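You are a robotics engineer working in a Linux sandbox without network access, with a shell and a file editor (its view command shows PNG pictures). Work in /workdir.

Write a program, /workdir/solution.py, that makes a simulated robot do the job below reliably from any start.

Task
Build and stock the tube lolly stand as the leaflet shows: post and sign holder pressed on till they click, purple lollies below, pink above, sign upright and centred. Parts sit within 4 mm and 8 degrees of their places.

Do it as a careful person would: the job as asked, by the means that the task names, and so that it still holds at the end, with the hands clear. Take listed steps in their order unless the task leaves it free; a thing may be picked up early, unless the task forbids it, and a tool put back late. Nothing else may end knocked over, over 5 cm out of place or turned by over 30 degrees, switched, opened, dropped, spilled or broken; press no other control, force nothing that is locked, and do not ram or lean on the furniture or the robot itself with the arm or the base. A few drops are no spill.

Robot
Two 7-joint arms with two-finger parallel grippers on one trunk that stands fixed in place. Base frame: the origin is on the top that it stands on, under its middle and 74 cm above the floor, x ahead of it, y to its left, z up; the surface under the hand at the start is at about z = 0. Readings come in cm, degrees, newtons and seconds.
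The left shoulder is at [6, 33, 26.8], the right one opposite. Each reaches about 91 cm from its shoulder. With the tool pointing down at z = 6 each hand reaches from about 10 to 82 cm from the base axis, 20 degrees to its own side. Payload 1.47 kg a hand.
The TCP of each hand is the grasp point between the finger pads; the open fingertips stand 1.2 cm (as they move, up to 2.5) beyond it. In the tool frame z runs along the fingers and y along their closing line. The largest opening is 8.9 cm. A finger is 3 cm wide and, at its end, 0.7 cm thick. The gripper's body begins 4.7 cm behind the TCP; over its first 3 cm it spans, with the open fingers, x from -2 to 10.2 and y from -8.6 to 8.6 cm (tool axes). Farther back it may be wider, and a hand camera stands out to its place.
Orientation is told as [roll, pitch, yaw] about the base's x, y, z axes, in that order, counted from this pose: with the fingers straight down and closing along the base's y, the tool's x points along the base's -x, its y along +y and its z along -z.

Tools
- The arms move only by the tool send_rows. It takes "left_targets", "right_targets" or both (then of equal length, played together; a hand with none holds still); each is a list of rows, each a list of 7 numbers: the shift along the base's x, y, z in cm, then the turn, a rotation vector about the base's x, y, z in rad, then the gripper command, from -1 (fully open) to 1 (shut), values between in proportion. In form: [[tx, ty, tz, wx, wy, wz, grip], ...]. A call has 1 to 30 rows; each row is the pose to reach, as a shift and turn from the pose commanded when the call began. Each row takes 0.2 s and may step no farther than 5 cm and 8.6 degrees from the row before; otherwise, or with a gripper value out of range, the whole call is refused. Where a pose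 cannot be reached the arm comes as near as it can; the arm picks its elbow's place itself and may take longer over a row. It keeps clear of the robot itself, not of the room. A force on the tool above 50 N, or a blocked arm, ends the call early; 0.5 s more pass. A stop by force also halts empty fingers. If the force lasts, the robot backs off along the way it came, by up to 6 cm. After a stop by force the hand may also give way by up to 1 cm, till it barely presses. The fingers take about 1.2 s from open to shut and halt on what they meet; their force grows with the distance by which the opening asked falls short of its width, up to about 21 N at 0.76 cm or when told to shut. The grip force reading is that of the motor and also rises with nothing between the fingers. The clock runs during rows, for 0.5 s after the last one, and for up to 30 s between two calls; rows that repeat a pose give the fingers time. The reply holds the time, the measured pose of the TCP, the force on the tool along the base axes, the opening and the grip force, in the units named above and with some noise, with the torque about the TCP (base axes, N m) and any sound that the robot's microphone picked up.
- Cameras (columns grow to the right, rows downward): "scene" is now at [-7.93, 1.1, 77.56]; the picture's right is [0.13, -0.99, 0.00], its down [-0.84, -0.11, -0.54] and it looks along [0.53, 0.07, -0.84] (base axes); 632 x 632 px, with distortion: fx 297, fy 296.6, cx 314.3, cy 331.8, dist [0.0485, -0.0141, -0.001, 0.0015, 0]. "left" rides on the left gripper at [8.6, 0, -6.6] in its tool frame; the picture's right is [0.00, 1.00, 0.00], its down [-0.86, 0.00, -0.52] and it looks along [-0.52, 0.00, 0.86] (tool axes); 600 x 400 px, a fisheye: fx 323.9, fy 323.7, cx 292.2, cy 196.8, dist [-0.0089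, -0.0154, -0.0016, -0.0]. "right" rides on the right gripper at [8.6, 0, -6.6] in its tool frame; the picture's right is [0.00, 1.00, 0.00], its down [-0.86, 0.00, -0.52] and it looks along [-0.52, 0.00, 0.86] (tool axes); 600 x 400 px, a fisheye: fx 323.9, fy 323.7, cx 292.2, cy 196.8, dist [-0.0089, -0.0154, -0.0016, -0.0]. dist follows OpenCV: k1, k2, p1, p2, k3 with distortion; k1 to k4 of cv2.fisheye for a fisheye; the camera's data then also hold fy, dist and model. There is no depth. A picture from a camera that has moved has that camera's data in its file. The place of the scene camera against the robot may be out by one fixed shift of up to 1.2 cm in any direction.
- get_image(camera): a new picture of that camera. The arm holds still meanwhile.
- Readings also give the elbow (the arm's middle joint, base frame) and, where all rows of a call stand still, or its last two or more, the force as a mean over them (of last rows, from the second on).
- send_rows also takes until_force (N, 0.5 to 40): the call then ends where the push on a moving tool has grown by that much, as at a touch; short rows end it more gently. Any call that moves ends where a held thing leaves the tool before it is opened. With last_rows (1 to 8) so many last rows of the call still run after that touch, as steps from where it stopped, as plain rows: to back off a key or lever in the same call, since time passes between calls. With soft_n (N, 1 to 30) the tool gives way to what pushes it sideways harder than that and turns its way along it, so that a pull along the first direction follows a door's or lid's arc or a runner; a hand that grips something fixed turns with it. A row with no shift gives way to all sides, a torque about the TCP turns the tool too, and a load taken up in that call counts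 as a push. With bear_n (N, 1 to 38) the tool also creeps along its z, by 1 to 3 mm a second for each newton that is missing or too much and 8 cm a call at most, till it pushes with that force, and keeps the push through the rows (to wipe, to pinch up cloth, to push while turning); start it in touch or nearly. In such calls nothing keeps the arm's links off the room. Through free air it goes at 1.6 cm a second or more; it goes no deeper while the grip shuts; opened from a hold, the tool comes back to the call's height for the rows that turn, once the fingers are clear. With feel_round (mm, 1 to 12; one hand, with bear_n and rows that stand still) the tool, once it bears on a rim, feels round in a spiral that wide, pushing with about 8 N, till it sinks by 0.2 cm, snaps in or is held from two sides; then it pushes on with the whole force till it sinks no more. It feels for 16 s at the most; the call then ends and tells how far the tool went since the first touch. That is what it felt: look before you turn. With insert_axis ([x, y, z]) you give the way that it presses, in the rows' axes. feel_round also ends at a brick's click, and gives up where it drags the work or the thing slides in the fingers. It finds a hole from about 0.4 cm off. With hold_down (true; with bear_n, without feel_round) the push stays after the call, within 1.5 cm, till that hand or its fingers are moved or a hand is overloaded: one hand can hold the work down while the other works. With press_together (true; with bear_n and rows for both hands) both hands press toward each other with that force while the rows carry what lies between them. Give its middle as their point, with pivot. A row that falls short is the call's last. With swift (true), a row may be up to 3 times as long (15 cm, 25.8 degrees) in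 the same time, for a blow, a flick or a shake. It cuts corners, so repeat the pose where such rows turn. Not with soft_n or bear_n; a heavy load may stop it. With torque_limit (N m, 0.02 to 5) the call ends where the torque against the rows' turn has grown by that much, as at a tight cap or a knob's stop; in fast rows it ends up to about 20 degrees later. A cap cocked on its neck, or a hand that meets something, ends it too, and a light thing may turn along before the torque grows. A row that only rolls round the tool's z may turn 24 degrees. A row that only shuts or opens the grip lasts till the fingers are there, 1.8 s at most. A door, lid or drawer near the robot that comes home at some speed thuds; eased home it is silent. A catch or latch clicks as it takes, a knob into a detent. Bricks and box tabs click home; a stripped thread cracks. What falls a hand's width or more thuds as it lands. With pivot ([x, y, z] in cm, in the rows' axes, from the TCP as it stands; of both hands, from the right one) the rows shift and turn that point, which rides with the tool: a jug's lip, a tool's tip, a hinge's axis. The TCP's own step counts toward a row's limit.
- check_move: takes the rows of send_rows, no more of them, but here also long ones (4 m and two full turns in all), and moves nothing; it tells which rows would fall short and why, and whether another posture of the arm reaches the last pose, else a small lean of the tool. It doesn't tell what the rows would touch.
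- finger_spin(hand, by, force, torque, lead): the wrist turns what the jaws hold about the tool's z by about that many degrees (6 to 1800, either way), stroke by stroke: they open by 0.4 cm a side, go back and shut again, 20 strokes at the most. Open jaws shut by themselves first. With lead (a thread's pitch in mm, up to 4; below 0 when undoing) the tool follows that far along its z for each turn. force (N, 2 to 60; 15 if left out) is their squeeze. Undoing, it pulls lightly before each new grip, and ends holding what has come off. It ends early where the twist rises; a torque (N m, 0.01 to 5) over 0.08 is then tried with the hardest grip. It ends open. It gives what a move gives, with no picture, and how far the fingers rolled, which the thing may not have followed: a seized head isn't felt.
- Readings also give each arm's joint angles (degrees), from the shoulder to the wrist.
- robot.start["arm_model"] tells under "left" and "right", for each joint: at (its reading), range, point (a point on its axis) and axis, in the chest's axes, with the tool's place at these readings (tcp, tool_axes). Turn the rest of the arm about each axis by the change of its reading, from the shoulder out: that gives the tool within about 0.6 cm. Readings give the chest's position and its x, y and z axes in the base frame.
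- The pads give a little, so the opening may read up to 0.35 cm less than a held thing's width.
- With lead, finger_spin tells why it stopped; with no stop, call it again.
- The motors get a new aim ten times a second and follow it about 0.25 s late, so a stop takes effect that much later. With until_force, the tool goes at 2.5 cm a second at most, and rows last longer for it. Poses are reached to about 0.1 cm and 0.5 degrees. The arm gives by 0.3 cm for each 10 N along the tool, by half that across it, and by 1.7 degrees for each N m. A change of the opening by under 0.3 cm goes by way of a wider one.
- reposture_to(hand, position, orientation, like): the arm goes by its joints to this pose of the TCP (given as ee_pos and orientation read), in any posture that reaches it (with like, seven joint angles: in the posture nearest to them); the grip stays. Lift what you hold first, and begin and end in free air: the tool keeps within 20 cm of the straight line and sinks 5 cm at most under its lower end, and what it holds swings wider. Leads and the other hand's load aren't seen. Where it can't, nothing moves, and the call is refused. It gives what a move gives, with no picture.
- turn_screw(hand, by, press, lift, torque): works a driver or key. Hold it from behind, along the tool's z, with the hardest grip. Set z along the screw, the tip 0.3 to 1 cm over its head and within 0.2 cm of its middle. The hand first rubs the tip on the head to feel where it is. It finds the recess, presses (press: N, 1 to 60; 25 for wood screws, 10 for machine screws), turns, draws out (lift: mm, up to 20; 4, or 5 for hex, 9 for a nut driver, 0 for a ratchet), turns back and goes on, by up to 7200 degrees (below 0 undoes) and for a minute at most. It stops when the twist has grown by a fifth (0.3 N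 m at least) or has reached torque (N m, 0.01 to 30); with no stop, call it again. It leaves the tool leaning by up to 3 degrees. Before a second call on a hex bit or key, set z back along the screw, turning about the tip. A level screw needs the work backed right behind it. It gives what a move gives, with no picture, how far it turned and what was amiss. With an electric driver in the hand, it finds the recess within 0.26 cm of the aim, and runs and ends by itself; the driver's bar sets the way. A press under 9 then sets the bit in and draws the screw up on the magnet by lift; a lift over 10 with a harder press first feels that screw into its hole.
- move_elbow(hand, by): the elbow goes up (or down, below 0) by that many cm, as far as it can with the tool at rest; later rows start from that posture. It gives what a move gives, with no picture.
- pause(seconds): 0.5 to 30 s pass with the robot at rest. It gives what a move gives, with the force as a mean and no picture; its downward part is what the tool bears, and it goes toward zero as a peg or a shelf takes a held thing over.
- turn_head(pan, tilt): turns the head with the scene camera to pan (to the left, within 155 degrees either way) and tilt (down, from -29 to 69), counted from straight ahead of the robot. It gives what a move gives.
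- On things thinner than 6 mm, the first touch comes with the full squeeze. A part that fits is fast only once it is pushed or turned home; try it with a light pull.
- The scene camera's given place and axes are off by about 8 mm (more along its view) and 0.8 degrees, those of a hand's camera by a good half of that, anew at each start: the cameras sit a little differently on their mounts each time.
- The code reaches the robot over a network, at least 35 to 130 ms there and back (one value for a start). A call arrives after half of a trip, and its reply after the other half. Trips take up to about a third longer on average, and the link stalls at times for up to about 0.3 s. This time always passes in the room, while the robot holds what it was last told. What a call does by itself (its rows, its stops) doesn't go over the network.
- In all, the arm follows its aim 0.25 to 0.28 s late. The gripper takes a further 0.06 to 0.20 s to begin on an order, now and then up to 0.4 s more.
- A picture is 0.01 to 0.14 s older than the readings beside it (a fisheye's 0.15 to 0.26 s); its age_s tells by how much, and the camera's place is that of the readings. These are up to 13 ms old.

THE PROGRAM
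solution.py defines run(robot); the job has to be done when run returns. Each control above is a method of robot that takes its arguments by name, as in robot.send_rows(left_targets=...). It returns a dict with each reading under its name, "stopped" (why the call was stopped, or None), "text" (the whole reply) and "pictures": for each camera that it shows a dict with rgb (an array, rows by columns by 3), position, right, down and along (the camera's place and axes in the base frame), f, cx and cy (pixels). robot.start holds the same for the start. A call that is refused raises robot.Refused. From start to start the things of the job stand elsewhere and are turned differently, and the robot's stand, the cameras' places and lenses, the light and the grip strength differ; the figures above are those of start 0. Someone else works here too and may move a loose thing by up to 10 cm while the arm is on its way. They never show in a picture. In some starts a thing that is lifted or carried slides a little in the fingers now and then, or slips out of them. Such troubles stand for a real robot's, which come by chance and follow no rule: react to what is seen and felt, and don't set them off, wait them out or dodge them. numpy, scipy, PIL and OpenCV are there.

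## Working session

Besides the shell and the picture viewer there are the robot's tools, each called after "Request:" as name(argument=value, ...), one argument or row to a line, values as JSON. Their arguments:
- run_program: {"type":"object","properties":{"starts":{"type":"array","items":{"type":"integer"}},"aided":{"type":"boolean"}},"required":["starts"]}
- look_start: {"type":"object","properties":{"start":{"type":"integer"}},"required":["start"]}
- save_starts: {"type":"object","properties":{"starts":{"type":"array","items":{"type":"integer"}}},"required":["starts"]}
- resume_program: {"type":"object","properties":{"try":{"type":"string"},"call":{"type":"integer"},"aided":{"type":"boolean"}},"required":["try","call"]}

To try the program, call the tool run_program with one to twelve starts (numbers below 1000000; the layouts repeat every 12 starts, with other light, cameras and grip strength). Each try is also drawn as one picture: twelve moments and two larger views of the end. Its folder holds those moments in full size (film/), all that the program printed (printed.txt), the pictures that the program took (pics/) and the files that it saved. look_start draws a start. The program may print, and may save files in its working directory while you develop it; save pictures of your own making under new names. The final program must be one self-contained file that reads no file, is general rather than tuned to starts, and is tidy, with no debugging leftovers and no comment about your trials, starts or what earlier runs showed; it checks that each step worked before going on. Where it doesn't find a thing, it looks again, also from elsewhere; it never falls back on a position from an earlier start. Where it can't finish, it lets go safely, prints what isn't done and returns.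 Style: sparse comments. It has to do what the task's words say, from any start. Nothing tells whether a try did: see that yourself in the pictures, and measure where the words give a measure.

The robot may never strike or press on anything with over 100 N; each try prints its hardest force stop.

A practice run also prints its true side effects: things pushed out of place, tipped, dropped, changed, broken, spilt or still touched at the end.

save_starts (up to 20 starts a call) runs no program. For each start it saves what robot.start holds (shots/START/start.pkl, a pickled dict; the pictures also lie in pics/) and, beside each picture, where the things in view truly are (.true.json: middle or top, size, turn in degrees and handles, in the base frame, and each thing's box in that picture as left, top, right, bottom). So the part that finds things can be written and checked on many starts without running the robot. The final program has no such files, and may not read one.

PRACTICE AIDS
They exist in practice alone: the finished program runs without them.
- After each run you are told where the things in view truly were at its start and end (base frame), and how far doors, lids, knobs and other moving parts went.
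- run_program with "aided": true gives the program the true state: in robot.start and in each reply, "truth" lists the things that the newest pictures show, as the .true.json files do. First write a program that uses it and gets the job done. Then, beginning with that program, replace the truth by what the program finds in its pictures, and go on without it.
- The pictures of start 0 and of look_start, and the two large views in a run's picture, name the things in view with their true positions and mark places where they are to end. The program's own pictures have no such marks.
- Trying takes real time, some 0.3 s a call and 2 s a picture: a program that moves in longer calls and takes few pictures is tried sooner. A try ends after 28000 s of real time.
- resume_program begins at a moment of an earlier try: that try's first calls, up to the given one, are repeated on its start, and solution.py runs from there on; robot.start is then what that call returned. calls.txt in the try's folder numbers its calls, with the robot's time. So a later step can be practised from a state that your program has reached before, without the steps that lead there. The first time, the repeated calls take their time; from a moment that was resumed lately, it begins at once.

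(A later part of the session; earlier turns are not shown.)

Request:
run_program(
  starts=[36,37,38,39,40,41,42,43,44,45,46,47],
  aided=true,
)

```text
start 36: the program ran to its end; ended at 1154 s after 407 calls; force stops 0; side effects: none; picture: runs/024_start36/film.png
truly, at the start (base frame, cm): weighted stand foot middle [36.8, -4.1, 1.9], turned 82.0 degrees; upper tier middle [35.0, 17.2, 1.2], turned 46.0 degrees; stand sign middle [20.5, -8.8, 5.1], turned -68.0 degrees; purple tube lolly middle [30.7, 51.3, 4.0], turned -66.0 degrees; purple tube lolly middle [48.6, 39.6, 4.0], turned -71.0 degrees; purple tube lolly middle [22.3, 19.3, 4.0], turned 115.0 degrees; purple tube lolly middle [46.8, 28.1, 4.0], turned 18.0 degrees; pink tube lolly middle [14.6, -18.0, 4.0], turned 124.0 degrees; pink tube lolly middle [31.0, -16.5, 4.0], turned 3.0 degrees; pink tube lolly middle [20.2, -16.9, 4.0], turned 93.0 degrees; pink tube lolly middle [37.7, -36.1, 4.0], turned -101.0 degrees; stand post middle [19.4, 11.4, 8.2], turned -108.0 degrees; sign holder middle [3.4, 17.2, 3.9], turned -92.0 degrees; leaflet middle [59.6, 10.8, 13.3], turned -90.0 degrees; grape lolly tray middle [33.0, 39.0, 1.1], turned -90.0 degrees; strawberry lolly tray middle [33.0, -25.0, 1.1], turned -90.0 degrees
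truly, at the end (base frame, cm): weighted stand foot middle [36.8, -4.2, 1.9], turned 82.0 degrees; upper tier middle [36.9, -4.2, 13.8], turned -98.0 degrees; stand sign middle [36.8, -4.3, 25.9], turned -98.0 degrees; purple tube lolly middle [30.3, -3.2, 5.8], turned -145.0 degrees; purple tube lolly middle [37.8, 2.3, 5.8], turned -120.0 degrees; purple tube lolly middle [35.9, -10.7, 5.8], turned 124.0 degrees; purple tube lolly middle [43.4, -5.2, 5.8], turned 43.0 degrees; pink tube lolly middle [34.5, -0.9, 17.0], turned 71.0 degrees; pink tube lolly middle [39.3, -7.5, 17.0], turned 54.0 degrees; pink tube lolly middle [33.5, -6.7, 17.0], turned 54.0 degrees; pink tube lolly middle [40.1, -1.8, 17.0], turned -90.0 degrees; stand post middle [36.8, -4.2, 9.4], turned -98.0 degrees; sign holder middle [36.8, -4.2, 19.2], turned -98.0 degrees; grape lolly tray middle [33.0, 39.0, 1.1], turned -90.0 degrees; strawberry lolly tray middle [33.0, -25.0, 1.1], turned -90.0 degrees; leaflet middle [59.6, 10.8, 13.3], turned -90.0 degrees
The stand is built and stocked.
calls 408, real 1783 s, cpu 156 s

start 37: the simulator could not run this start; take another

start 38: the program ran to its end; ended at 1481 s after 529 calls; force stops 0; side effects: none; picture: runs/024_start38/film.png
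truly, at the start (base frame, cm): weighted stand foot middle [35.1, 10.8, 1.9], turned -93.0 degrees; upper tier middle [24.6, 28.4, 1.2], turned -79.0 degrees; stand sign middle [22.2, -6.0, 5.1], turned -91.0 degrees; purple tube lolly middle [39.0, 24.0, 4.0], turned -86.0 degrees; purple tube lolly middle [12.8, 24.4, 4.0], turned -122.0 degrees; purple tube lolly middle [52.7, 31.3, 4.0], turned 41.0 degrees; purple tube lolly middle [44.7, 54.0, 4.0], turned 117.0 degrees; pink tube lolly middle [14.5, 0.4, 4.0], turned -29.0 degrees; pink tube lolly middle [15.6, -13.9, 4.0], turned 21.0 degrees; pink tube lolly middle [39.2, -9.5, 4.0], turned -131.0 degrees; pink tube lolly middle [23.5, -16.8, 4.0], turned -7.0 degrees; stand post middle [18.5, 15.8, 8.2], turned -94.0 degrees; sign holder middle [31.0, -3.1, 3.9], turned 98.0 degrees; leaflet middle [56.4, 4.4, 13.3], turned -90.0 degrees; grape lolly tray middle [33.0, 44.0, 1.1], turned -90.0 degrees; strawberry lolly tray middle [36.6, -17.4, 1.1], turned -104.0 degrees
truly, at the end (base frame, cm): weighted stand foot middle [35.1, 10.8, 1.9], turned -93.0 degrees; upper tier middle [35.1, 10.8, 13.8], turned 87.0 degrees; stand sign middle [34.9, 10.7, 25.9], turned -92.0 degrees; purple tube lolly middle [28.6, 11.2, 5.8], turned -119.0 degrees; purple tube lolly middle [41.7, 10.5, 5.8], turned 145.0 degrees; purple tube lolly middle [34.8, 4.2, 5.8], turned -59.0 degrees; purple tube lolly middle [35.4, 17.4, 5.8], turned 49.0 degrees; pink tube lolly middle [37.9, 7.8, 17.0], turned -77.0 degrees; pink tube lolly middle [32.4, 13.8, 17.0], turned -6.0 degrees; pink tube lolly middle [32.1, 8.0, 17.0], turned -133.0 degrees; pink tube lolly middle [38.1, 13.6, 17.0], turned 95.0 degrees; stand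 post middle [35.1, 10.8, 9.4], turned -93.0 degrees; sign holder middle [35.1, 10.8, 19.1], turned 88.0 degrees; grape lolly tray middle [33.0, 44.0, 1.1], turned -90.0 degrees; strawberry lolly tray middle [36.6, -17.4, 1.1], turned -104.0 degrees
Setback: the purple slipped out of the fingers.
The stand is built and stocked.
calls 530, real 2091 s, cpu 191 s

start 39: the program ran to its end; ended at 1253 s after 439 calls; force stops 0; side effects: none; picture: runs/024_start39/film.png
truly, at the start (base frame, cm): weighted stand foot middle [36.8, 5.2, 1.9], turned -97.0 degrees; upper tier middle [17.4, 23.2, 1.2], turned 96.0 degrees; stand sign middle [16.3, -14.7, 5.1], turned -63.0 degrees; purple tube lolly middle [54.4, 40.1, 4.0], turned -158.0 degrees; purple tube lolly middle [15.2, 13.3, 4.0], turned 74.0 degrees; purple tube lolly middle [31.8, 32.3, 4.4], turned -62.0 degrees; purple tube lolly middle [33.8, 19.6, 4.0], turned 64.0 degrees; pink tube lolly middle [50.0, -23.4, 4.0], turned 96.0 degrees; pink tube lolly middle [45.5, -28.9, 4.0], turned -65.0 degrees; pink tube lolly middle [37.4, -10.2, 4.0], turned 164.0 degrees; pink tube lolly middle [33.7, -16.1, 4.0], turned -132.0 degrees; stand post middle [21.8, 6.5, 8.2], turned -91.0 degrees; sign holder middle [14.3, -4.8, 3.9], turned 36.0 degrees; leaflet middle [59.2, 3.6, 13.3], turned -94.0 degrees; grape lolly tray middle [37.3, 30.8, 1.1], turned -89.0 degrees; parts block middle [21.8, 3.0, 1.3], turned -91.0 degrees
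truly, at the end (base frame, cm): weighted stand foot middle [36.8, 5.2, 1.9], turned -97.0 degrees; upper tier middle [36.9, 5.2, 13.8], turned 82.0 degrees; stand sign middle [36.8, 5.2, 25.8], turned -97.0 degrees; purple tube lolly middle [36.1, -1.4, 5.8], turned 80.0 degrees; purple tube lolly middle [30.3, 6.0, 5.8], turned 21.0 degrees; purple tube lolly middle [43.4, 4.4, 5.8], turned -99.0 degrees; purple tube lolly middle [37.6, 11.7, 5.8], turned 102.0 degrees; pink tube lolly middle [34.4, 8.5, 17.0], turned -30.0 degrees; pink tube lolly middle [39.3, 1.9, 17.0], turned -135.0 degrees; pink tube lolly middle [40.2, 7.7, 17.0], turned -144.0 degrees; pink tube lolly middle [33.5, 2.7, 17.0], turned -156.0 degrees; stand post middle [36.8, 5.2, 9.4], turned -97.0 degrees; sign holder middle [36.8, 5.2, 19.0], turned 83.0 degrees; grape lolly tray middle [37.3, 30.8, 1.1], turned -89.0 degrees; strawberry lolly tray middle [33.0, -30.0, 1.1], turned -90.0 degrees
The stand is built and stocked.
calls 440, real 1894 s, cpu 182 s

start 40: the program ran to its end; ended at 1229 s after 436 calls; force stops 0; side effects: none; picture: runs/024_start40/film.png
truly, at the start (base frame, cm): weighted stand foot middle [34.1, 5.9, 1.9], turned -92.0 degrees; upper tier middle [17.0, 18.2, 1.2], turned 78.0 degrees; stand sign middle [24.7, -12.5, 5.1], turned -104.0 degrees; purple tube lolly middle [30.1, 20.1, 4.0], turned -30.0 degrees; purple tube lolly middle [42.7, 18.6, 4.0], turned 75.0 degrees; purple tube lolly middle [22.9, 31.2, 4.0], turned 60.0 degrees; purple tube lolly middle [46.5, 34.2, 4.4], turned 64.0 degrees; pink tube lolly middle [37.9, -9.8, 4.0], turned 22.0 degrees; pink tube lolly middle [17.8, -15.4, 4.0], turned -168.0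 degrees; pink tube lolly middle [6.3, -22.3, 4.0], turned -104.0 degrees; pink tube lolly middle [39.5, -16.0, 4.0], turned -118.0 degrees; stand post middle [17.0, 4.8, 8.2], turned -99.0 degrees; sign holder middle [47.1, -14.0, 3.9], turned -41.0 degrees; grape lolly tray middle [41.8, 32.3, 1.1], turned -84.0 degrees; leaflet middle [61.6, -7.7, 13.3], turned -90.0 degrees; sign rest middle [24.7, -12.5, 1.0], turned -104.0 degrees
truly, at the end (base frame, cm): weighted stand foot middle [34.1, 5.9, 1.9], turned -92.0 degrees; upper tier middle [34.1, 5.9, 13.8], turned 88.0 degrees; stand sign middle [34.1, 6.0, 25.8], turned -91.0 degrees; purple tube lolly middle [34.3, 12.6, 5.8], turned -31.0 degrees; purple tube lolly middle [33.9, -0.7, 5.8], turned 43.0 degrees; purple tube lolly middle [40.7, 5.7, 5.8], turned 28.0 degrees; purple tube lolly middle [27.5, 6.1, 5.8], turned 17.0 degrees; pink tube lolly middle [36.9, 2.9, 17.0], turned 123.0 degrees; pink tube lolly middle [31.3, 8.9, 17.0], turned 176.0 degrees; pink tube lolly middle [37.1, 8.7, 17.0], turned 180.0 degrees; pink tube lolly middle [31.1, 3.1, 17.0], turned 165.0 degrees; stand post middle [34.1, 5.9, 9.4], turned -92.0 degrees; sign holder middle [34.1, 5.9, 19.0], turned -91.0 degrees; grape lolly tray middle [41.8, 32.3, 1.1], turned -84.0 degrees; strawberry lolly tray middle [33.0, -30.0, 1.1], turned -90.0 degrees
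The stand is built and stocked.
calls 437, real 1903 s, cpu 176 s

start 41: the simulator could not run this start; take another

start 42: the program ran to its end; ended at 1165 s after 405 calls; force stops 0; side effects: none; picture: runs/024_start42/film.png
truly, at the start (base frame, cm): weighted stand foot middle [35.7, 1.4, 1.9], turned 94.0 degrees; upper tier middle [35.9, 19.0, 1.2], turned -86.0 degrees; stand sign middle [19.8, -8.0, 5.1], turned -85.0 degrees; purple tube lolly middle [25.0, 27.0, 4.0], turned 69.0 degrees; purple tube lolly middle [13.2, 25.9, 4.0], turned -121.0 degrees; purple tube lolly middle [45.0, 31.3, 4.0], turned 2.0 degrees; purple tube lolly middle [20.5, 42.7, 4.0], turned 96.0 degrees; pink tube lolly middle [22.9, -19.1, 4.0], turned -123.0 degrees; pink tube lolly middle [44.1, -14.5, 4.0], turned -27.0 degrees; pink tube lolly middle [49.3, -31.6, 4.0], turned 40.0 degrees; pink tube lolly middle [10.8, -2.9, 4.0], turned -123.0 degrees; stand post middle [18.9, 9.7, 8.2], turned -71.0 degrees; sign holder middle [23.2, 17.9, 3.9], turned -82.0 degrees; grape lolly tray middle [33.0, 39.0, 1.1], turned -90.0 degrees; leaflet middle [58.5, 3.2, 13.3], turned -92.0 degrees; sign rest middle [19.8, -8.0, 1.0], turned -85.0 degrees
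truly, at the end (base frame, cm): weighted stand foot middle [35.7, 1.4, 1.9], turned 94.0 degrees; upper tier middle [35.7, 1.4, 13.8], turned 93.0 degrees; stand sign middle [35.8, 1.5, 25.8], turned -86.0 degrees; purple tube lolly middle [29.2, 0.9, 5.8], turned 13.0 degrees; purple tube lolly middle [36.1, -5.1, 5.8], turned -162.0 degrees; purple tube lolly middle [35.3, 7.9, 5.8], turned -39.0 degrees; purple tube lolly middle [42.3, 1.8, 5.8], turned 8.0 degrees; pink tube lolly middle [38.5, 4.6, 17.0], turned -72.0 degrees; pink tube lolly middle [38.8, -1.3, 17.0], turned 65.0 degrees; pink tube lolly middle [33.0, -1.6, 17.0], turned 76.0 degrees; pink tube lolly middle [32.6, 4.2, 17.0], turned -133.0 degrees; stand post middle [35.7, 1.4, 9.4], turned -87.0 degrees; sign holder middle [35.7, 1.4, 19.0], turned -87.0 degrees; grape lolly tray middle [33.0, 39.0, 1.1], turned -90.0 degrees; strawberry lolly tray middle [33.0, -25.0, 1.1], turned -90.0 degrees
The stand is built and stocked.
calls 406, real 1857 s, cpu 182 s

start 43: the simulator could not run this start; take another

start 44: the program ran to its end; ended at 1530 s after 485 calls; force stops 0; side effects: none; picture: runs/024_start44/film.png
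truly, at the start (base frame, cm): weighted stand foot middle [39.3, -5.7, 1.9], turned -86.0 degrees; upper tier middle [13.4, 19.2, 1.2], turned -12.0 degrees; stand sign middle [11.6, -14.1, 5.1], turned -86.0 degrees; purple tube lolly middle [42.3, 7.1, 4.0], turned 139.0 degrees; purple tube lolly middle [51.9, 38.3, 4.0], turned 41.0 degrees; purple tube lolly middle [44.1, 14.4, 4.0], turned 100.0 degrees; purple tube lolly middle [37.1, 7.5, 4.0], turned -16.0 degrees; pink tube lolly middle [24.9, -11.7, 4.0], turned -74.0 degrees; pink tube lolly middle [32.8, -22.7, 4.0], turned -56.0 degrees; pink tube lolly middle [37.1, -51.0, 4.0], turned -114.0 degrees; pink tube lolly middle [21.8, -38.3, 4.0], turned -151.0 degrees; stand post middle [20.1, 6.1, 8.2], turned -129.0 degrees; sign holder middle [22.5, -17.7, 3.9], turned -73.0 degrees; strawberry lolly tray middle [33.0, -35.0, 1.1], turned -90.0 degrees; leaflet middle [61.4, -8.1, 13.3], turned -91.0 degrees; parts block middle [17.9, 3.3, 1.3], turned -129.0 degrees
truly, at the end (base frame, cm): weighted stand foot middle [39.3, -5.8, 1.9], turned -86.0 degrees; upper tier middle [39.3, -5.8, 13.8], turned -83.0 degrees; stand sign middle [11.6, -14.1, 5.1], turned -86.0 degrees; purple tube lolly middle [39.8, -12.4, 5.8], turned 124.0 degrees; purple tube lolly middle [29.1, -2.4, 2.5], turned -113.0 degrees; purple tube lolly middle [43.9, 10.0, 4.0], turned 17.0 degrees; purple tube lolly middle [45.9, -5.4, 5.8], turned -23.0 degrees; pink tube lolly middle [24.9, -11.7, 4.0], turned -74.0 degrees; pink tube lolly middle [32.8, -22.7, 4.0], turned -56.0 degrees; pink tube lolly middle [37.1, -51.0, 4.0], turned -114.0 degrees; pink tube lolly middle [21.8, -38.3, 4.0], turned -151.0 degrees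; stand post middle [39.3, -5.8, 9.4], turned -86.0 degrees; sign holder middle [40.7, 20.8, 1.5], turned 82.0 degrees; strawberry lolly tray middle [33.0, -35.0, 1.1], turned -90.0 degrees; grape lolly tray middle [32.9, 29.5, 1.1], turned -88.0 degrees; leaflet middle [61.4, -8.1, 13.3], turned -91.0 degrees
Setback: the holder did not click.
Setback: the left hand was stopped on its way: stopped in row 5 (left hand): the force on the tool changed by as much as was asked; the commanded pose now lies on the row's line, as far along as the tool got.
Setback: the left hand was stopped on its way: stopped in row 4 (left hand): the force on the tool changed by as much as was asked; the commanded pose now lies on the row's line, as far along as the tool got.
Setback: the left hand was stopped on its way: stopped in row 4 (left hand): the force on the tool changed by as much as was asked; the commanded pose now lies on the row's line, as far along as the tool got.
Setback: the left hand was stopped on its way: stopped in row 4 (left hand): the force on the tool changed by as much as was asked; the commanded pose now lies on the row's line, as far along as the tool got.
Setback: the left hand was stopped on its way: stopped in row 4 (left hand): the force on the tool changed by as much as was asked; the commanded pose now lies on the row's line, as far along as the tool got.
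Setback: the left hand was stopped on its way: stopped in row 4 (left hand): the force on the tool changed by as much as was asked; the commanded pose now lies on the row's line, as far along as the tool got.
Setback: the left hand was stopped on its way: stopped in row 4 (left hand): the force on the tool changed by as much as was asked; the commanded pose now lies on the row's line, as far along as the tool got.
Setback: the left hand was stopped on its way: stopped in row 4 (left hand): the force on the tool changed by as much as was asked; the commanded pose now lies on the row's line, as far along as the tool got.
Not done: purple, purple, post, tier, holder, pink, pink, pink, pink, sign
calls 486, real 2254 s, cpu 318 s

start 45: the program ran to its end; ended at 1790 s after 636 calls; force stops 0; side effects: none; picture: runs/024_start45/film.png
truly, at the start (base frame, cm): weighted stand foot middle [33.6, 3.1, 1.9], turned -90.0 degrees; upper tier middle [15.6, 17.6, 1.2], turned -59.0 degrees; stand sign middle [16.0, -13.9, 5.1], turned -76.0 degrees; purple tube lolly middle [28.3, 44.9, 4.0], turned 146.0 degrees; purple tube lolly middle [16.4, 36.4, 4.0], turned -135.0 degrees; purple tube lolly middle [8.1, 43.8, 4.0], turned 160.0 degrees; purple tube lolly middle [27.0, 22.1, 4.0], turned -43.0 degrees; pink tube lolly middle [20.1, -4.1, 4.0], turned -31.0 degrees; pink tube lolly middle [24.1, -17.3, 4.0], turned 42.0 degrees; pink tube lolly middle [4.7, -15.8, 4.0], turned -3.0 degrees; pink tube lolly middle [29.2, -33.9, 4.4], turned 150.0 degrees; stand post middle [13.0, 4.2, 8.2], turned -90.0 degrees; sign holder middle [29.4, -15.8, 3.9], turned 163.0 degrees; leaflet middle [55.6, -1.6, 13.3], turned -89.0 degrees; grape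 lolly tray middle [28.0, 34.0, 1.1], turned -90.0 degrees; strawberry lolly tray middle [34.5, -34.0, 1.1], turned -120.0 degrees
truly, at the end (base frame, cm): weighted stand foot middle [33.6, 3.1, 1.9], turned -90.0 degrees; upper tier middle [33.7, 3.1, 13.8], turned -90.0 degrees; stand sign middle [16.0, -13.9, 5.1], turned -76.0 degrees; purple tube lolly middle [33.7, 9.6, 5.8], turned 11.0 degrees; purple tube lolly middle [40.2, 3.0, 5.8], turned 135.0 degrees; purple tube lolly middle [33.6, -3.6, 5.8], turned 70.0 degrees; purple tube lolly middle [27.1, 3.1, 5.8], turned -73.0 degrees; pink tube lolly middle [30.7, 5.9, 17.0], turned 44.0 degrees; pink tube lolly middle [36.6, 0.2, 17.0], turned -19.0 degrees; pink tube lolly middle [4.7, -15.8, 4.0], turned -3.0 degrees; pink tube lolly middle [30.7, 0.2, 17.0], turned -180.0 degrees; stand post middle [33.6, 3.1, 9.4], turned -90.0 degrees; sign holder middle [33.6, 3.1, 19.0], turned -90.0 degrees; sign rest middle [16.0, -13.9, 1.0], turned -76.0 degrees; parts block middle [12.9, 0.7, 1.3], turned -89.0 degrees; strawberry lolly tray middle [34.5, -34.0, 1.1], turned -120.0 degrees
Setback: the right hand was stopped on its way: stopped in row 5 (left hand): the arm was blocked (arm near the other arm); the commanded pose is now the measured one.
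Setback: the left hand was stopped on its way: stopped in row 1 (left hand): the arm was blocked (arm near the other arm); the commanded pose is now the measured one.
Setback: the right hand was stopped on its way: stopped in row 5 (left hand): the arm was blocked (arm near the other arm); the commanded pose is now the measured one.
Setback: the right arm was stopped on its way: stopped (left hand): the arm was blocked (arm near the other arm); the commanded pose is now the measured one.
Could not clear the left hand, as the left hand was stopped on its way: stopped in row 1 (left hand): the arm was blocked (arm near the other arm); the commanded pose is now the measured one.
Not done: pink, sign
calls 637, real 2326 s, cpu 248 s

start 46: the program ran to its end; ended at 1406 s after 504 calls; force stops 0; side effects: none; picture: runs/024_start46/film.png
truly, at the start (base frame, cm): weighted stand foot middle [40.5, 1.0, 1.9], turned 0.0 degrees; upper tier middle [36.4, 20.7, 1.2], turned -93.0 degrees; stand sign middle [21.9, -12.3, 5.1], turned -84.0 degrees; purple tube lolly middle [20.3, 27.3, 4.0], turned 2.0 degrees; purple tube lolly middle [25.9, 23.5, 4.0], turned -78.0 degrees; purple tube lolly middle [45.8, 37.4, 4.0], turned 176.0 degrees; purple tube lolly middle [22.8, 49.9, 4.0], turned 73.0 degrees; pink tube lolly middle [31.1, -17.6, 4.0], turned 175.0 degrees; pink tube lolly middle [44.0, -13.2, 4.0], turned 102.0 degrees; pink tube lolly middle [27.7, -6.3, 4.0], turned -20.0 degrees; pink tube lolly middle [44.5, -31.1, 4.0], turned -41.0 degrees; stand post middle [22.6, 9.7, 8.2], turned -109.0 degrees; sign holder middle [13.7, 18.4, 3.9], turned -149.0 degrees; leaflet middle [61.4, 5.7, 13.3], turned -90.0 degrees; parts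 block middle [21.5, 6.4, 1.3], turned -109.0 degrees; grape lolly tray middle [33.0, 39.0, 1.1], turned -90.0 degrees
truly, at the end (base frame, cm): weighted stand foot middle [40.5, 1.0, 1.9], turned 0.0 degrees; upper tier middle [40.5, 1.0, 13.8], turned 178.0 degrees; stand sign middle [40.5, 1.1, 25.8], turned 0.0 degrees; purple tube lolly middle [40.5, -5.6, 5.8], turned -28.0 degrees; purple tube lolly middle [47.1, 1.0, 5.8], turned -122.0 degrees; purple tube lolly middle [33.9, 1.0, 5.8], turned 129.0 degrees; purple tube lolly middle [40.6, 7.6, 5.8], turned -2.0 degrees; pink tube lolly middle [37.7, 4.0, 17.0], turned -95.0 degrees; pink tube lolly middle [43.4, -1.9, 17.0], turned 72.0 degrees; pink tube lolly middle [43.5, 3.8, 17.0], turned -141.0 degrees; pink tube lolly middle [37.6, -1.8, 17.0], turned 14.0 degrees; stand post middle [40.5, 1.0, 9.4], turned 0.0 degrees; sign holder middle [40.5, 1.1, 19.0], turned 0.0 degrees; grape lolly tray middle [33.0, 39.0, 1.1], turned -90.0 degrees; strawberry lolly tray middle [33.9, -25.5, 1.1], turned -86.0 degrees
Setback: the left hand was stopped on its way: stopped in row 5 (left hand): the arm was blocked (arm near the other arm); the commanded pose is now the measured one.
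The stand is built and stocked.
calls 505, real 2026 s, cpu 189 s

start 47: the program ran to its end; ended at 2315 s after 829 calls; force stops 0; side effects: none; picture: runs/024_start47/film.png
truly, at the start (base frame, cm): weighted stand foot middle [35.3, 7.7, 1.9], turned -81.0 degrees; upper tier middle [14.6, 21.5, 1.2], turned 3.0 degrees; stand sign middle [23.2, -9.7, 5.1], turned -93.0 degrees; purple tube lolly middle [21.5, 40.1, 4.0], turned -33.0 degrees; purple tube lolly middle [34.6, 49.5, 4.0], turned -44.0 degrees; purple tube lolly middle [44.2, 20.9, 4.0], turned -128.0 degrees; purple tube lolly middle [33.1, 27.9, 4.0], turned -94.0 degrees; pink tube lolly middle [41.4, -16.3, 4.0], turned 129.0 degrees; pink tube lolly middle [41.4, -31.5, 4.4], turned -46.0 degrees; pink tube lolly middle [29.7, -10.7, 4.0], turned 81.0 degrees; stand post middle [16.2, 9.1, 8.2], turned -84.0 degrees; leaflet middle [59.7, -1.0, 13.3], turned -94.0 degrees; grape lolly tray middle [33.0, 39.0, 1.1], turned -90.0 degrees; sign rest middle [23.2, -9.7, 1.0], turned -93.0 degrees; strawberry lolly tray middle [36.4, -27.9, 1.1], turned -98.0 degrees; parts block middle [16.6, 5.6, 1.3], turned -84.0 degrees
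truly, at the end (base frame, cm): weighted stand foot middle [35.3, 7.7, 1.9], turned -81.0 degrees; upper tier middle [35.4, 7.7, 13.8], turned -82.0 degrees; stand sign middle [23.2, -9.7, 5.1], turned -93.0 degrees; purple tube lolly middle [36.4, 1.1, 5.8], turned -99.0 degrees; purple tube lolly middle [28.8, 6.7, 5.8], turned 174.0 degrees; purple tube lolly middle [41.9, 8.7, 5.8], turned -135.0 degrees; pink tube lolly middle [33.0, 4.4, 17.0], turned 137.0 degrees; pink tube lolly middle [32.1, 10.2, 17.0], turned 113.0 degrees; pink tube lolly middle [14.6, -19.5, 4.0], turned -55.0 degrees; pink tube lolly middle [38.7, 5.3, 17.0], turned 58.0 degrees; stand post middle [35.3, 7.7, 9.4], turned -81.0 degrees; sign holder middle [35.3, 7.7, 19.0], turned 99.0 degrees; strawberry lolly tray middle [36.4, -27.9, 1.1], turned -98.0 degrees; grape lolly tray middle [33.0, 39.0, 1.1], turned -90.0 degrees
Setback: the right hand was stopped on its way: stopped in row 3 (left hand): the arm was blocked (arm near the other arm); the commanded pose is now the measured one.
Setback: the right hand was stopped on its way: stopped in row 3 (left hand): the arm was blocked (arm near the other arm); the commanded pose is now the measured one.
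Setback: the right hand was stopped on its way: stopped in row 3 (left hand): the arm was blocked (arm near the other arm); the commanded pose is now the measured one.
Setback: the right hand was stopped on its way: stopped in row 5 (left hand): the arm was blocked (arm near the other arm); the commanded pose is now the measured one.
Setback: the right hand was stopped on its way: stopped in row 5 (left hand): the arm was blocked (arm near the other arm); the commanded pose is now the measured one.
Setback: the right hand was stopped on its way: stopped in row 5 (left hand): the arm was blocked (arm near the other arm); the commanded pose is now the measured one.
Setback: the right hand was stopped on its way: stopped in row 4 (left hand): the arm was blocked (arm near the other arm); the commanded pose is now the measured one.
Setback: the right hand was stopped on its way: stopped in row 3 (left hand): the arm was blocked (arm near the other arm); the commanded pose is now the measured one.
Setback: the right hand was stopped on its way: stopped in row 3 (left hand): the arm was blocked (arm near the other arm); the commanded pose is now the measured one.
Setback: the right hand was stopped on its way: stopped in row 5 (left hand): the arm was blocked (arm near the other arm); the commanded pose is now the measured one.
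Not done: pink, sign
calls 830, real 2844 s, cpu 292 s
```

```bash
cd /workdir; grep -n "blocked" -B6 -A3 runs/024_start46/dev.txt | cut -c1-220 | head -24; grep -n "blocked" -B3 runs/024_start47/dev.txt | cut -c1-200 | head -12;  grep -n "blocked" -B3 runs/024_start45/dev.txt | cut -c1-200 | head -30
```

```text
46- 214    placed True seat err[-0.04  0.06 -0.    0.03  0.  ] sup [0.69 0.65] n927
47- 214 PICK holder right [13.68 18.46  0.  ] lean 0 cost 2.7 pitch 0
48- 220   [refused reposture_to: it found no way there; nothing moved]
49- 233   [refused reposture_to: it found no way there; nothing moved]
50- 239    picked False w 2.97
51- 239 PICK holder right [13.49 18.34  0.  ] lean 0 cost 2.8 pitch 0
52: 240   [send_rows ['stops so far: 1', 'stopped in row 5 (left hand): the arm was blocked (arm near the other arm)']]
53: 240   ! pick the left hand was stopped on its way: stopped in row 5 (left hand): the arm was blocked (arm near the other arm); the commanded pose is now the measured one
54- 241   [reposture_to ['stops so far: 1']]
55- 242   [reposture_to ['stops so far: 1']]
56- 243   [send_rows ['stops so far: 1']]
77- 321    push True off [ 0.08  0.05 -0.02] F [-0.5 -1.1  5. ]
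78- 325    placed True seat err[-0.05  0.04  0.    0.    0.  ] sup [0.81 0.78] n178
79- 325 PICK pink left [ 14.51 -19.49   0.  ] lean 0 cost 4.2 pitch 0
80: 343   [send_rows ['stops so far: 1', '(left hand): the arm was blocked (arm near the other arm)']]
81: 343   ! pick the right hand was stopped on its way: stopped in row 3 (left hand): the arm was blocked (arm near the other arm); the commanded pose is now the measured one
--
118- 390   [send_rows ['stops so far: 1']]
119- 391   [send_rows ['stops so far: 1']]
120- 392   [send_rows ['stops so far: 1']]
121: 393   [send_rows ['stops so far: 2', '(left hand): the arm was blocked (arm near the other arm)']]
122: 393   ! pick the right hand was stopped on its way: stopped in row 3 (left hand): the arm was blocked (arm near the other arm); the commanded pose is now the measured one
--
81- 330 PICK pink left [  4.66 -15.76   0.  ] lean 0 cost 4.6 pitch 15
82- 335   [refused reposture_to: it found no way there; nothing moved]
83- 363   [refused reposture_to: it found no way there; nothing moved]
84: 369   [send_rows ['stops so far: 1', 'stopped in row 5 (left hand): the arm was blocked (arm near the other arm)']]
85: 369   ! pick the right hand was stopped on its way: stopped in row 5 (left hand): the arm was blocked (arm near the other arm); the commanded pose is now the measured one
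--
215- 501   [send_rows ['stops so far: 1']]
216- 502   [refused reposture_to: it found no way there; nothing moved]
217- 503   [send_rows ['stops so far: 1']]
218: 504   [send_rows ['stops so far: 2', 'stopped in row 1 (left hand): the arm was blocked (arm near the other arm)']]
219: 504   ! pick the left hand was stopped on its way: stopped in row 1 (left hand): the arm was blocked (arm near the other arm); the commanded pose is now the measured one
--
266- 561   [send_rows ['stops so far: 2']]
267- 562   [send_rows ['stops so far: 2']]
268- 563   [send_rows ['stops so far: 2']]
269: 564   [send_rows ['stops so far: 3', 'stopped in row 5 (left hand): the arm was blocked (arm near the other arm)']]
270: 564   ! pick the right hand was stopped on its way: stopped in row 5 (left hand): the arm was blocked (arm near the other arm); the commanded pose is now the measured one
--
329- 631 PICK pink left [  4.66 -15.76   0.  ] lean 0 cost 5.0 pitch 0
330- 632   [send_rows ['stops so far: 3']]
331- 633   [send_rows ['stops so far: 3']]
332: 634   [reposture_to ['stops so far: 4', 'stopped (left hand): the arm was blocked (arm near the other arm)']]
333: 634   ! pick the right arm was stopped on its way: stopped (left hand): the arm was blocked (arm near the other arm); the commanded pose is now the measured one
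334: 635   [send_rows ['stops so far: 5', 'stopped in row 1 (left hand): the arm was blocked (arm near the other arm)']]
```

```bash
cd /workdir && grep -A45 "PICK post" runs/024_start44/dev.txt | cut -c1-240 | head -70
```

```text
 163 PICK post right [20.09  6.05  0.8 ] lean 0 cost 0.5 pitch 0
 174    hover err[ 0.05 -0.06 -0.05 -0.55  0.  ] sup [0.51 0.5  0.48] n 420
 177    picked True w 0.82
 184    base foot err[ 0.01  0.03  0.   -0.38  0.  ] sup [0.62 0.48] n671 moved 0.00 0.0
 184    hold err[-0.04 -0.03 -0.11 -0.52  0.31] sup [0.15 0.51] n209 tip moved [-0.08  0.03  0.11] swing 0.0
 188   [send_rows ['the right tool went since the first touch: [-0.11, -0.19, -1.54]', 'heard: snap', '(right hand): it sank and bears again, or is held from two sides']]
 189    push True off [ 0.02  0.18 -0.07] F [-2.2  0.2  4.5]
 191    placed True seat err[ 0.11  0.03 -3.85 -0.38  0.  ] sup [0.12 0.16] n198
 191 PICK tier right [13.42 19.24  0.  ] lean 0 cost 3.1 pitch 0
 198   [refused reposture_to: it found no way there; nothing moved]
 218   [refused reposture_to: it found no way there; nothing moved]
 224    picked False w 2.61
 224 PICK tier right [13.42 19.24  0.  ] lean 0 cost 3.6 pitch 0
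 233    hover err[ 0.07  0.03  0.   -0.16  0.  ] sup [0.7] n 508
 236    picked True w 1.98
 240    base foot err[ 0.01  0.13  0.   -0.38  0.  ] sup [0.4  0.53] n431 moved 0.00 0.0
 240    hold err[ 0.04 -0.03  0.03 -0.09  0.07] sup [0.5  0.49] n833 tip moved [ 0.06  0.05 -0.01] swing 1.0
 245    push True off [ 0.06 -0.07  0.01] F [-0.1 -4.   2.5]
 249    placed True seat err[ 0.01  0.03 -0.    0.62  0.  ] sup [0.47 0.5 ] n843
 249 PICK holder right [ 22.55 -17.66   0.  ] lean 0 cost 1.8 pitch 0
 253    picked False w 2.96
 253 PICK holder right [ 22.72 -18.23   0.  ] lean 0 cost 2.1 pitch 15
 259    hover err[ 0.52 -1.62  0.   -0.37  0.  ] sup [0.45] n 127
 262    picked True w 1.18
 268    base foot err[ 0.01  0.13  0.   -0.38  0.  ] sup [0.32 0.56] n336 moved 0.00 0.0
 268    base tier err[ 0.01  0.03 -0.    0.62  0.  ] sup [0.49 0.5 ] n896 moved 0.00 0.0
 268    hold err[ 0.19 -1.75  0.    0.33 -0.86] sup [0.15 0.2 ] n204 tip moved [0. 0. 0.] swing -0.0
 272    push True off [ 0.18  0.31 -0.08] F [-3.1 -3.7 22.6]
 273   [send_rows ['heard: thud']]
 278    hover err[ 0.11 -0.92  0.09  0.36 12.36] sup [0.15 0.2 ] n 204
 283   ! place the holder did not click
 323 STOCK 13 views; edges [-61.  57.  66.] 
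 323       purple  [45.51  5.33  1.07] lean 87 err[ 0.07 -0.    0.15  0.   -2.6 ]
 323       purple  [31.7  -4.98  4.53] lean 117 err[ 0.01 -0.01  0.25  0.    1.55]
 323       holder  [44.58 20.45  1.24] lean 87 err[ 0.01  0.07 -0.03  0.39  0.59]
 323       missing [] empty 8
 323 PICK purple left [45.51  5.33  1.07] lean 87 cost 2.5 pitch 60
 338    hover err[ 0.06  0.05 -0.16  0.   -3.59] sup [0.76 0.77 0.77] n 159
 341    picked True w 2.13
 344   ! place the left hand was stopped on its way: stopped in row 5 (left hand): the force on the tool changed by as much as was asked; the commanded pose now lies on the row's line, as far along as the tool got
 359 STOCK 6 views; edges [-61.  57.  66.] 
 359       purple  [46.72 33.04 34.83] lean 60 err[ 0.06  0.02  0.14  0.   -6.1 ]
 359       purple  [31.7  -4.98  4.53] lean 117 err[ 0.01 -0.01  0.25  0.    1.55]
 359       holder  [44.58 20.45  1.24] lean 87 err[ 0.01  0.07 -0.03  0.39  0.59]
 359       missing ['tier', 'post'] empty 10
 361   ! place the left hand was stopped on its way: stopped in row 4 (left hand): the force on the tool changed by as much as was asked; the commanded pose now lies on the row's line, as far along as the tool got
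```

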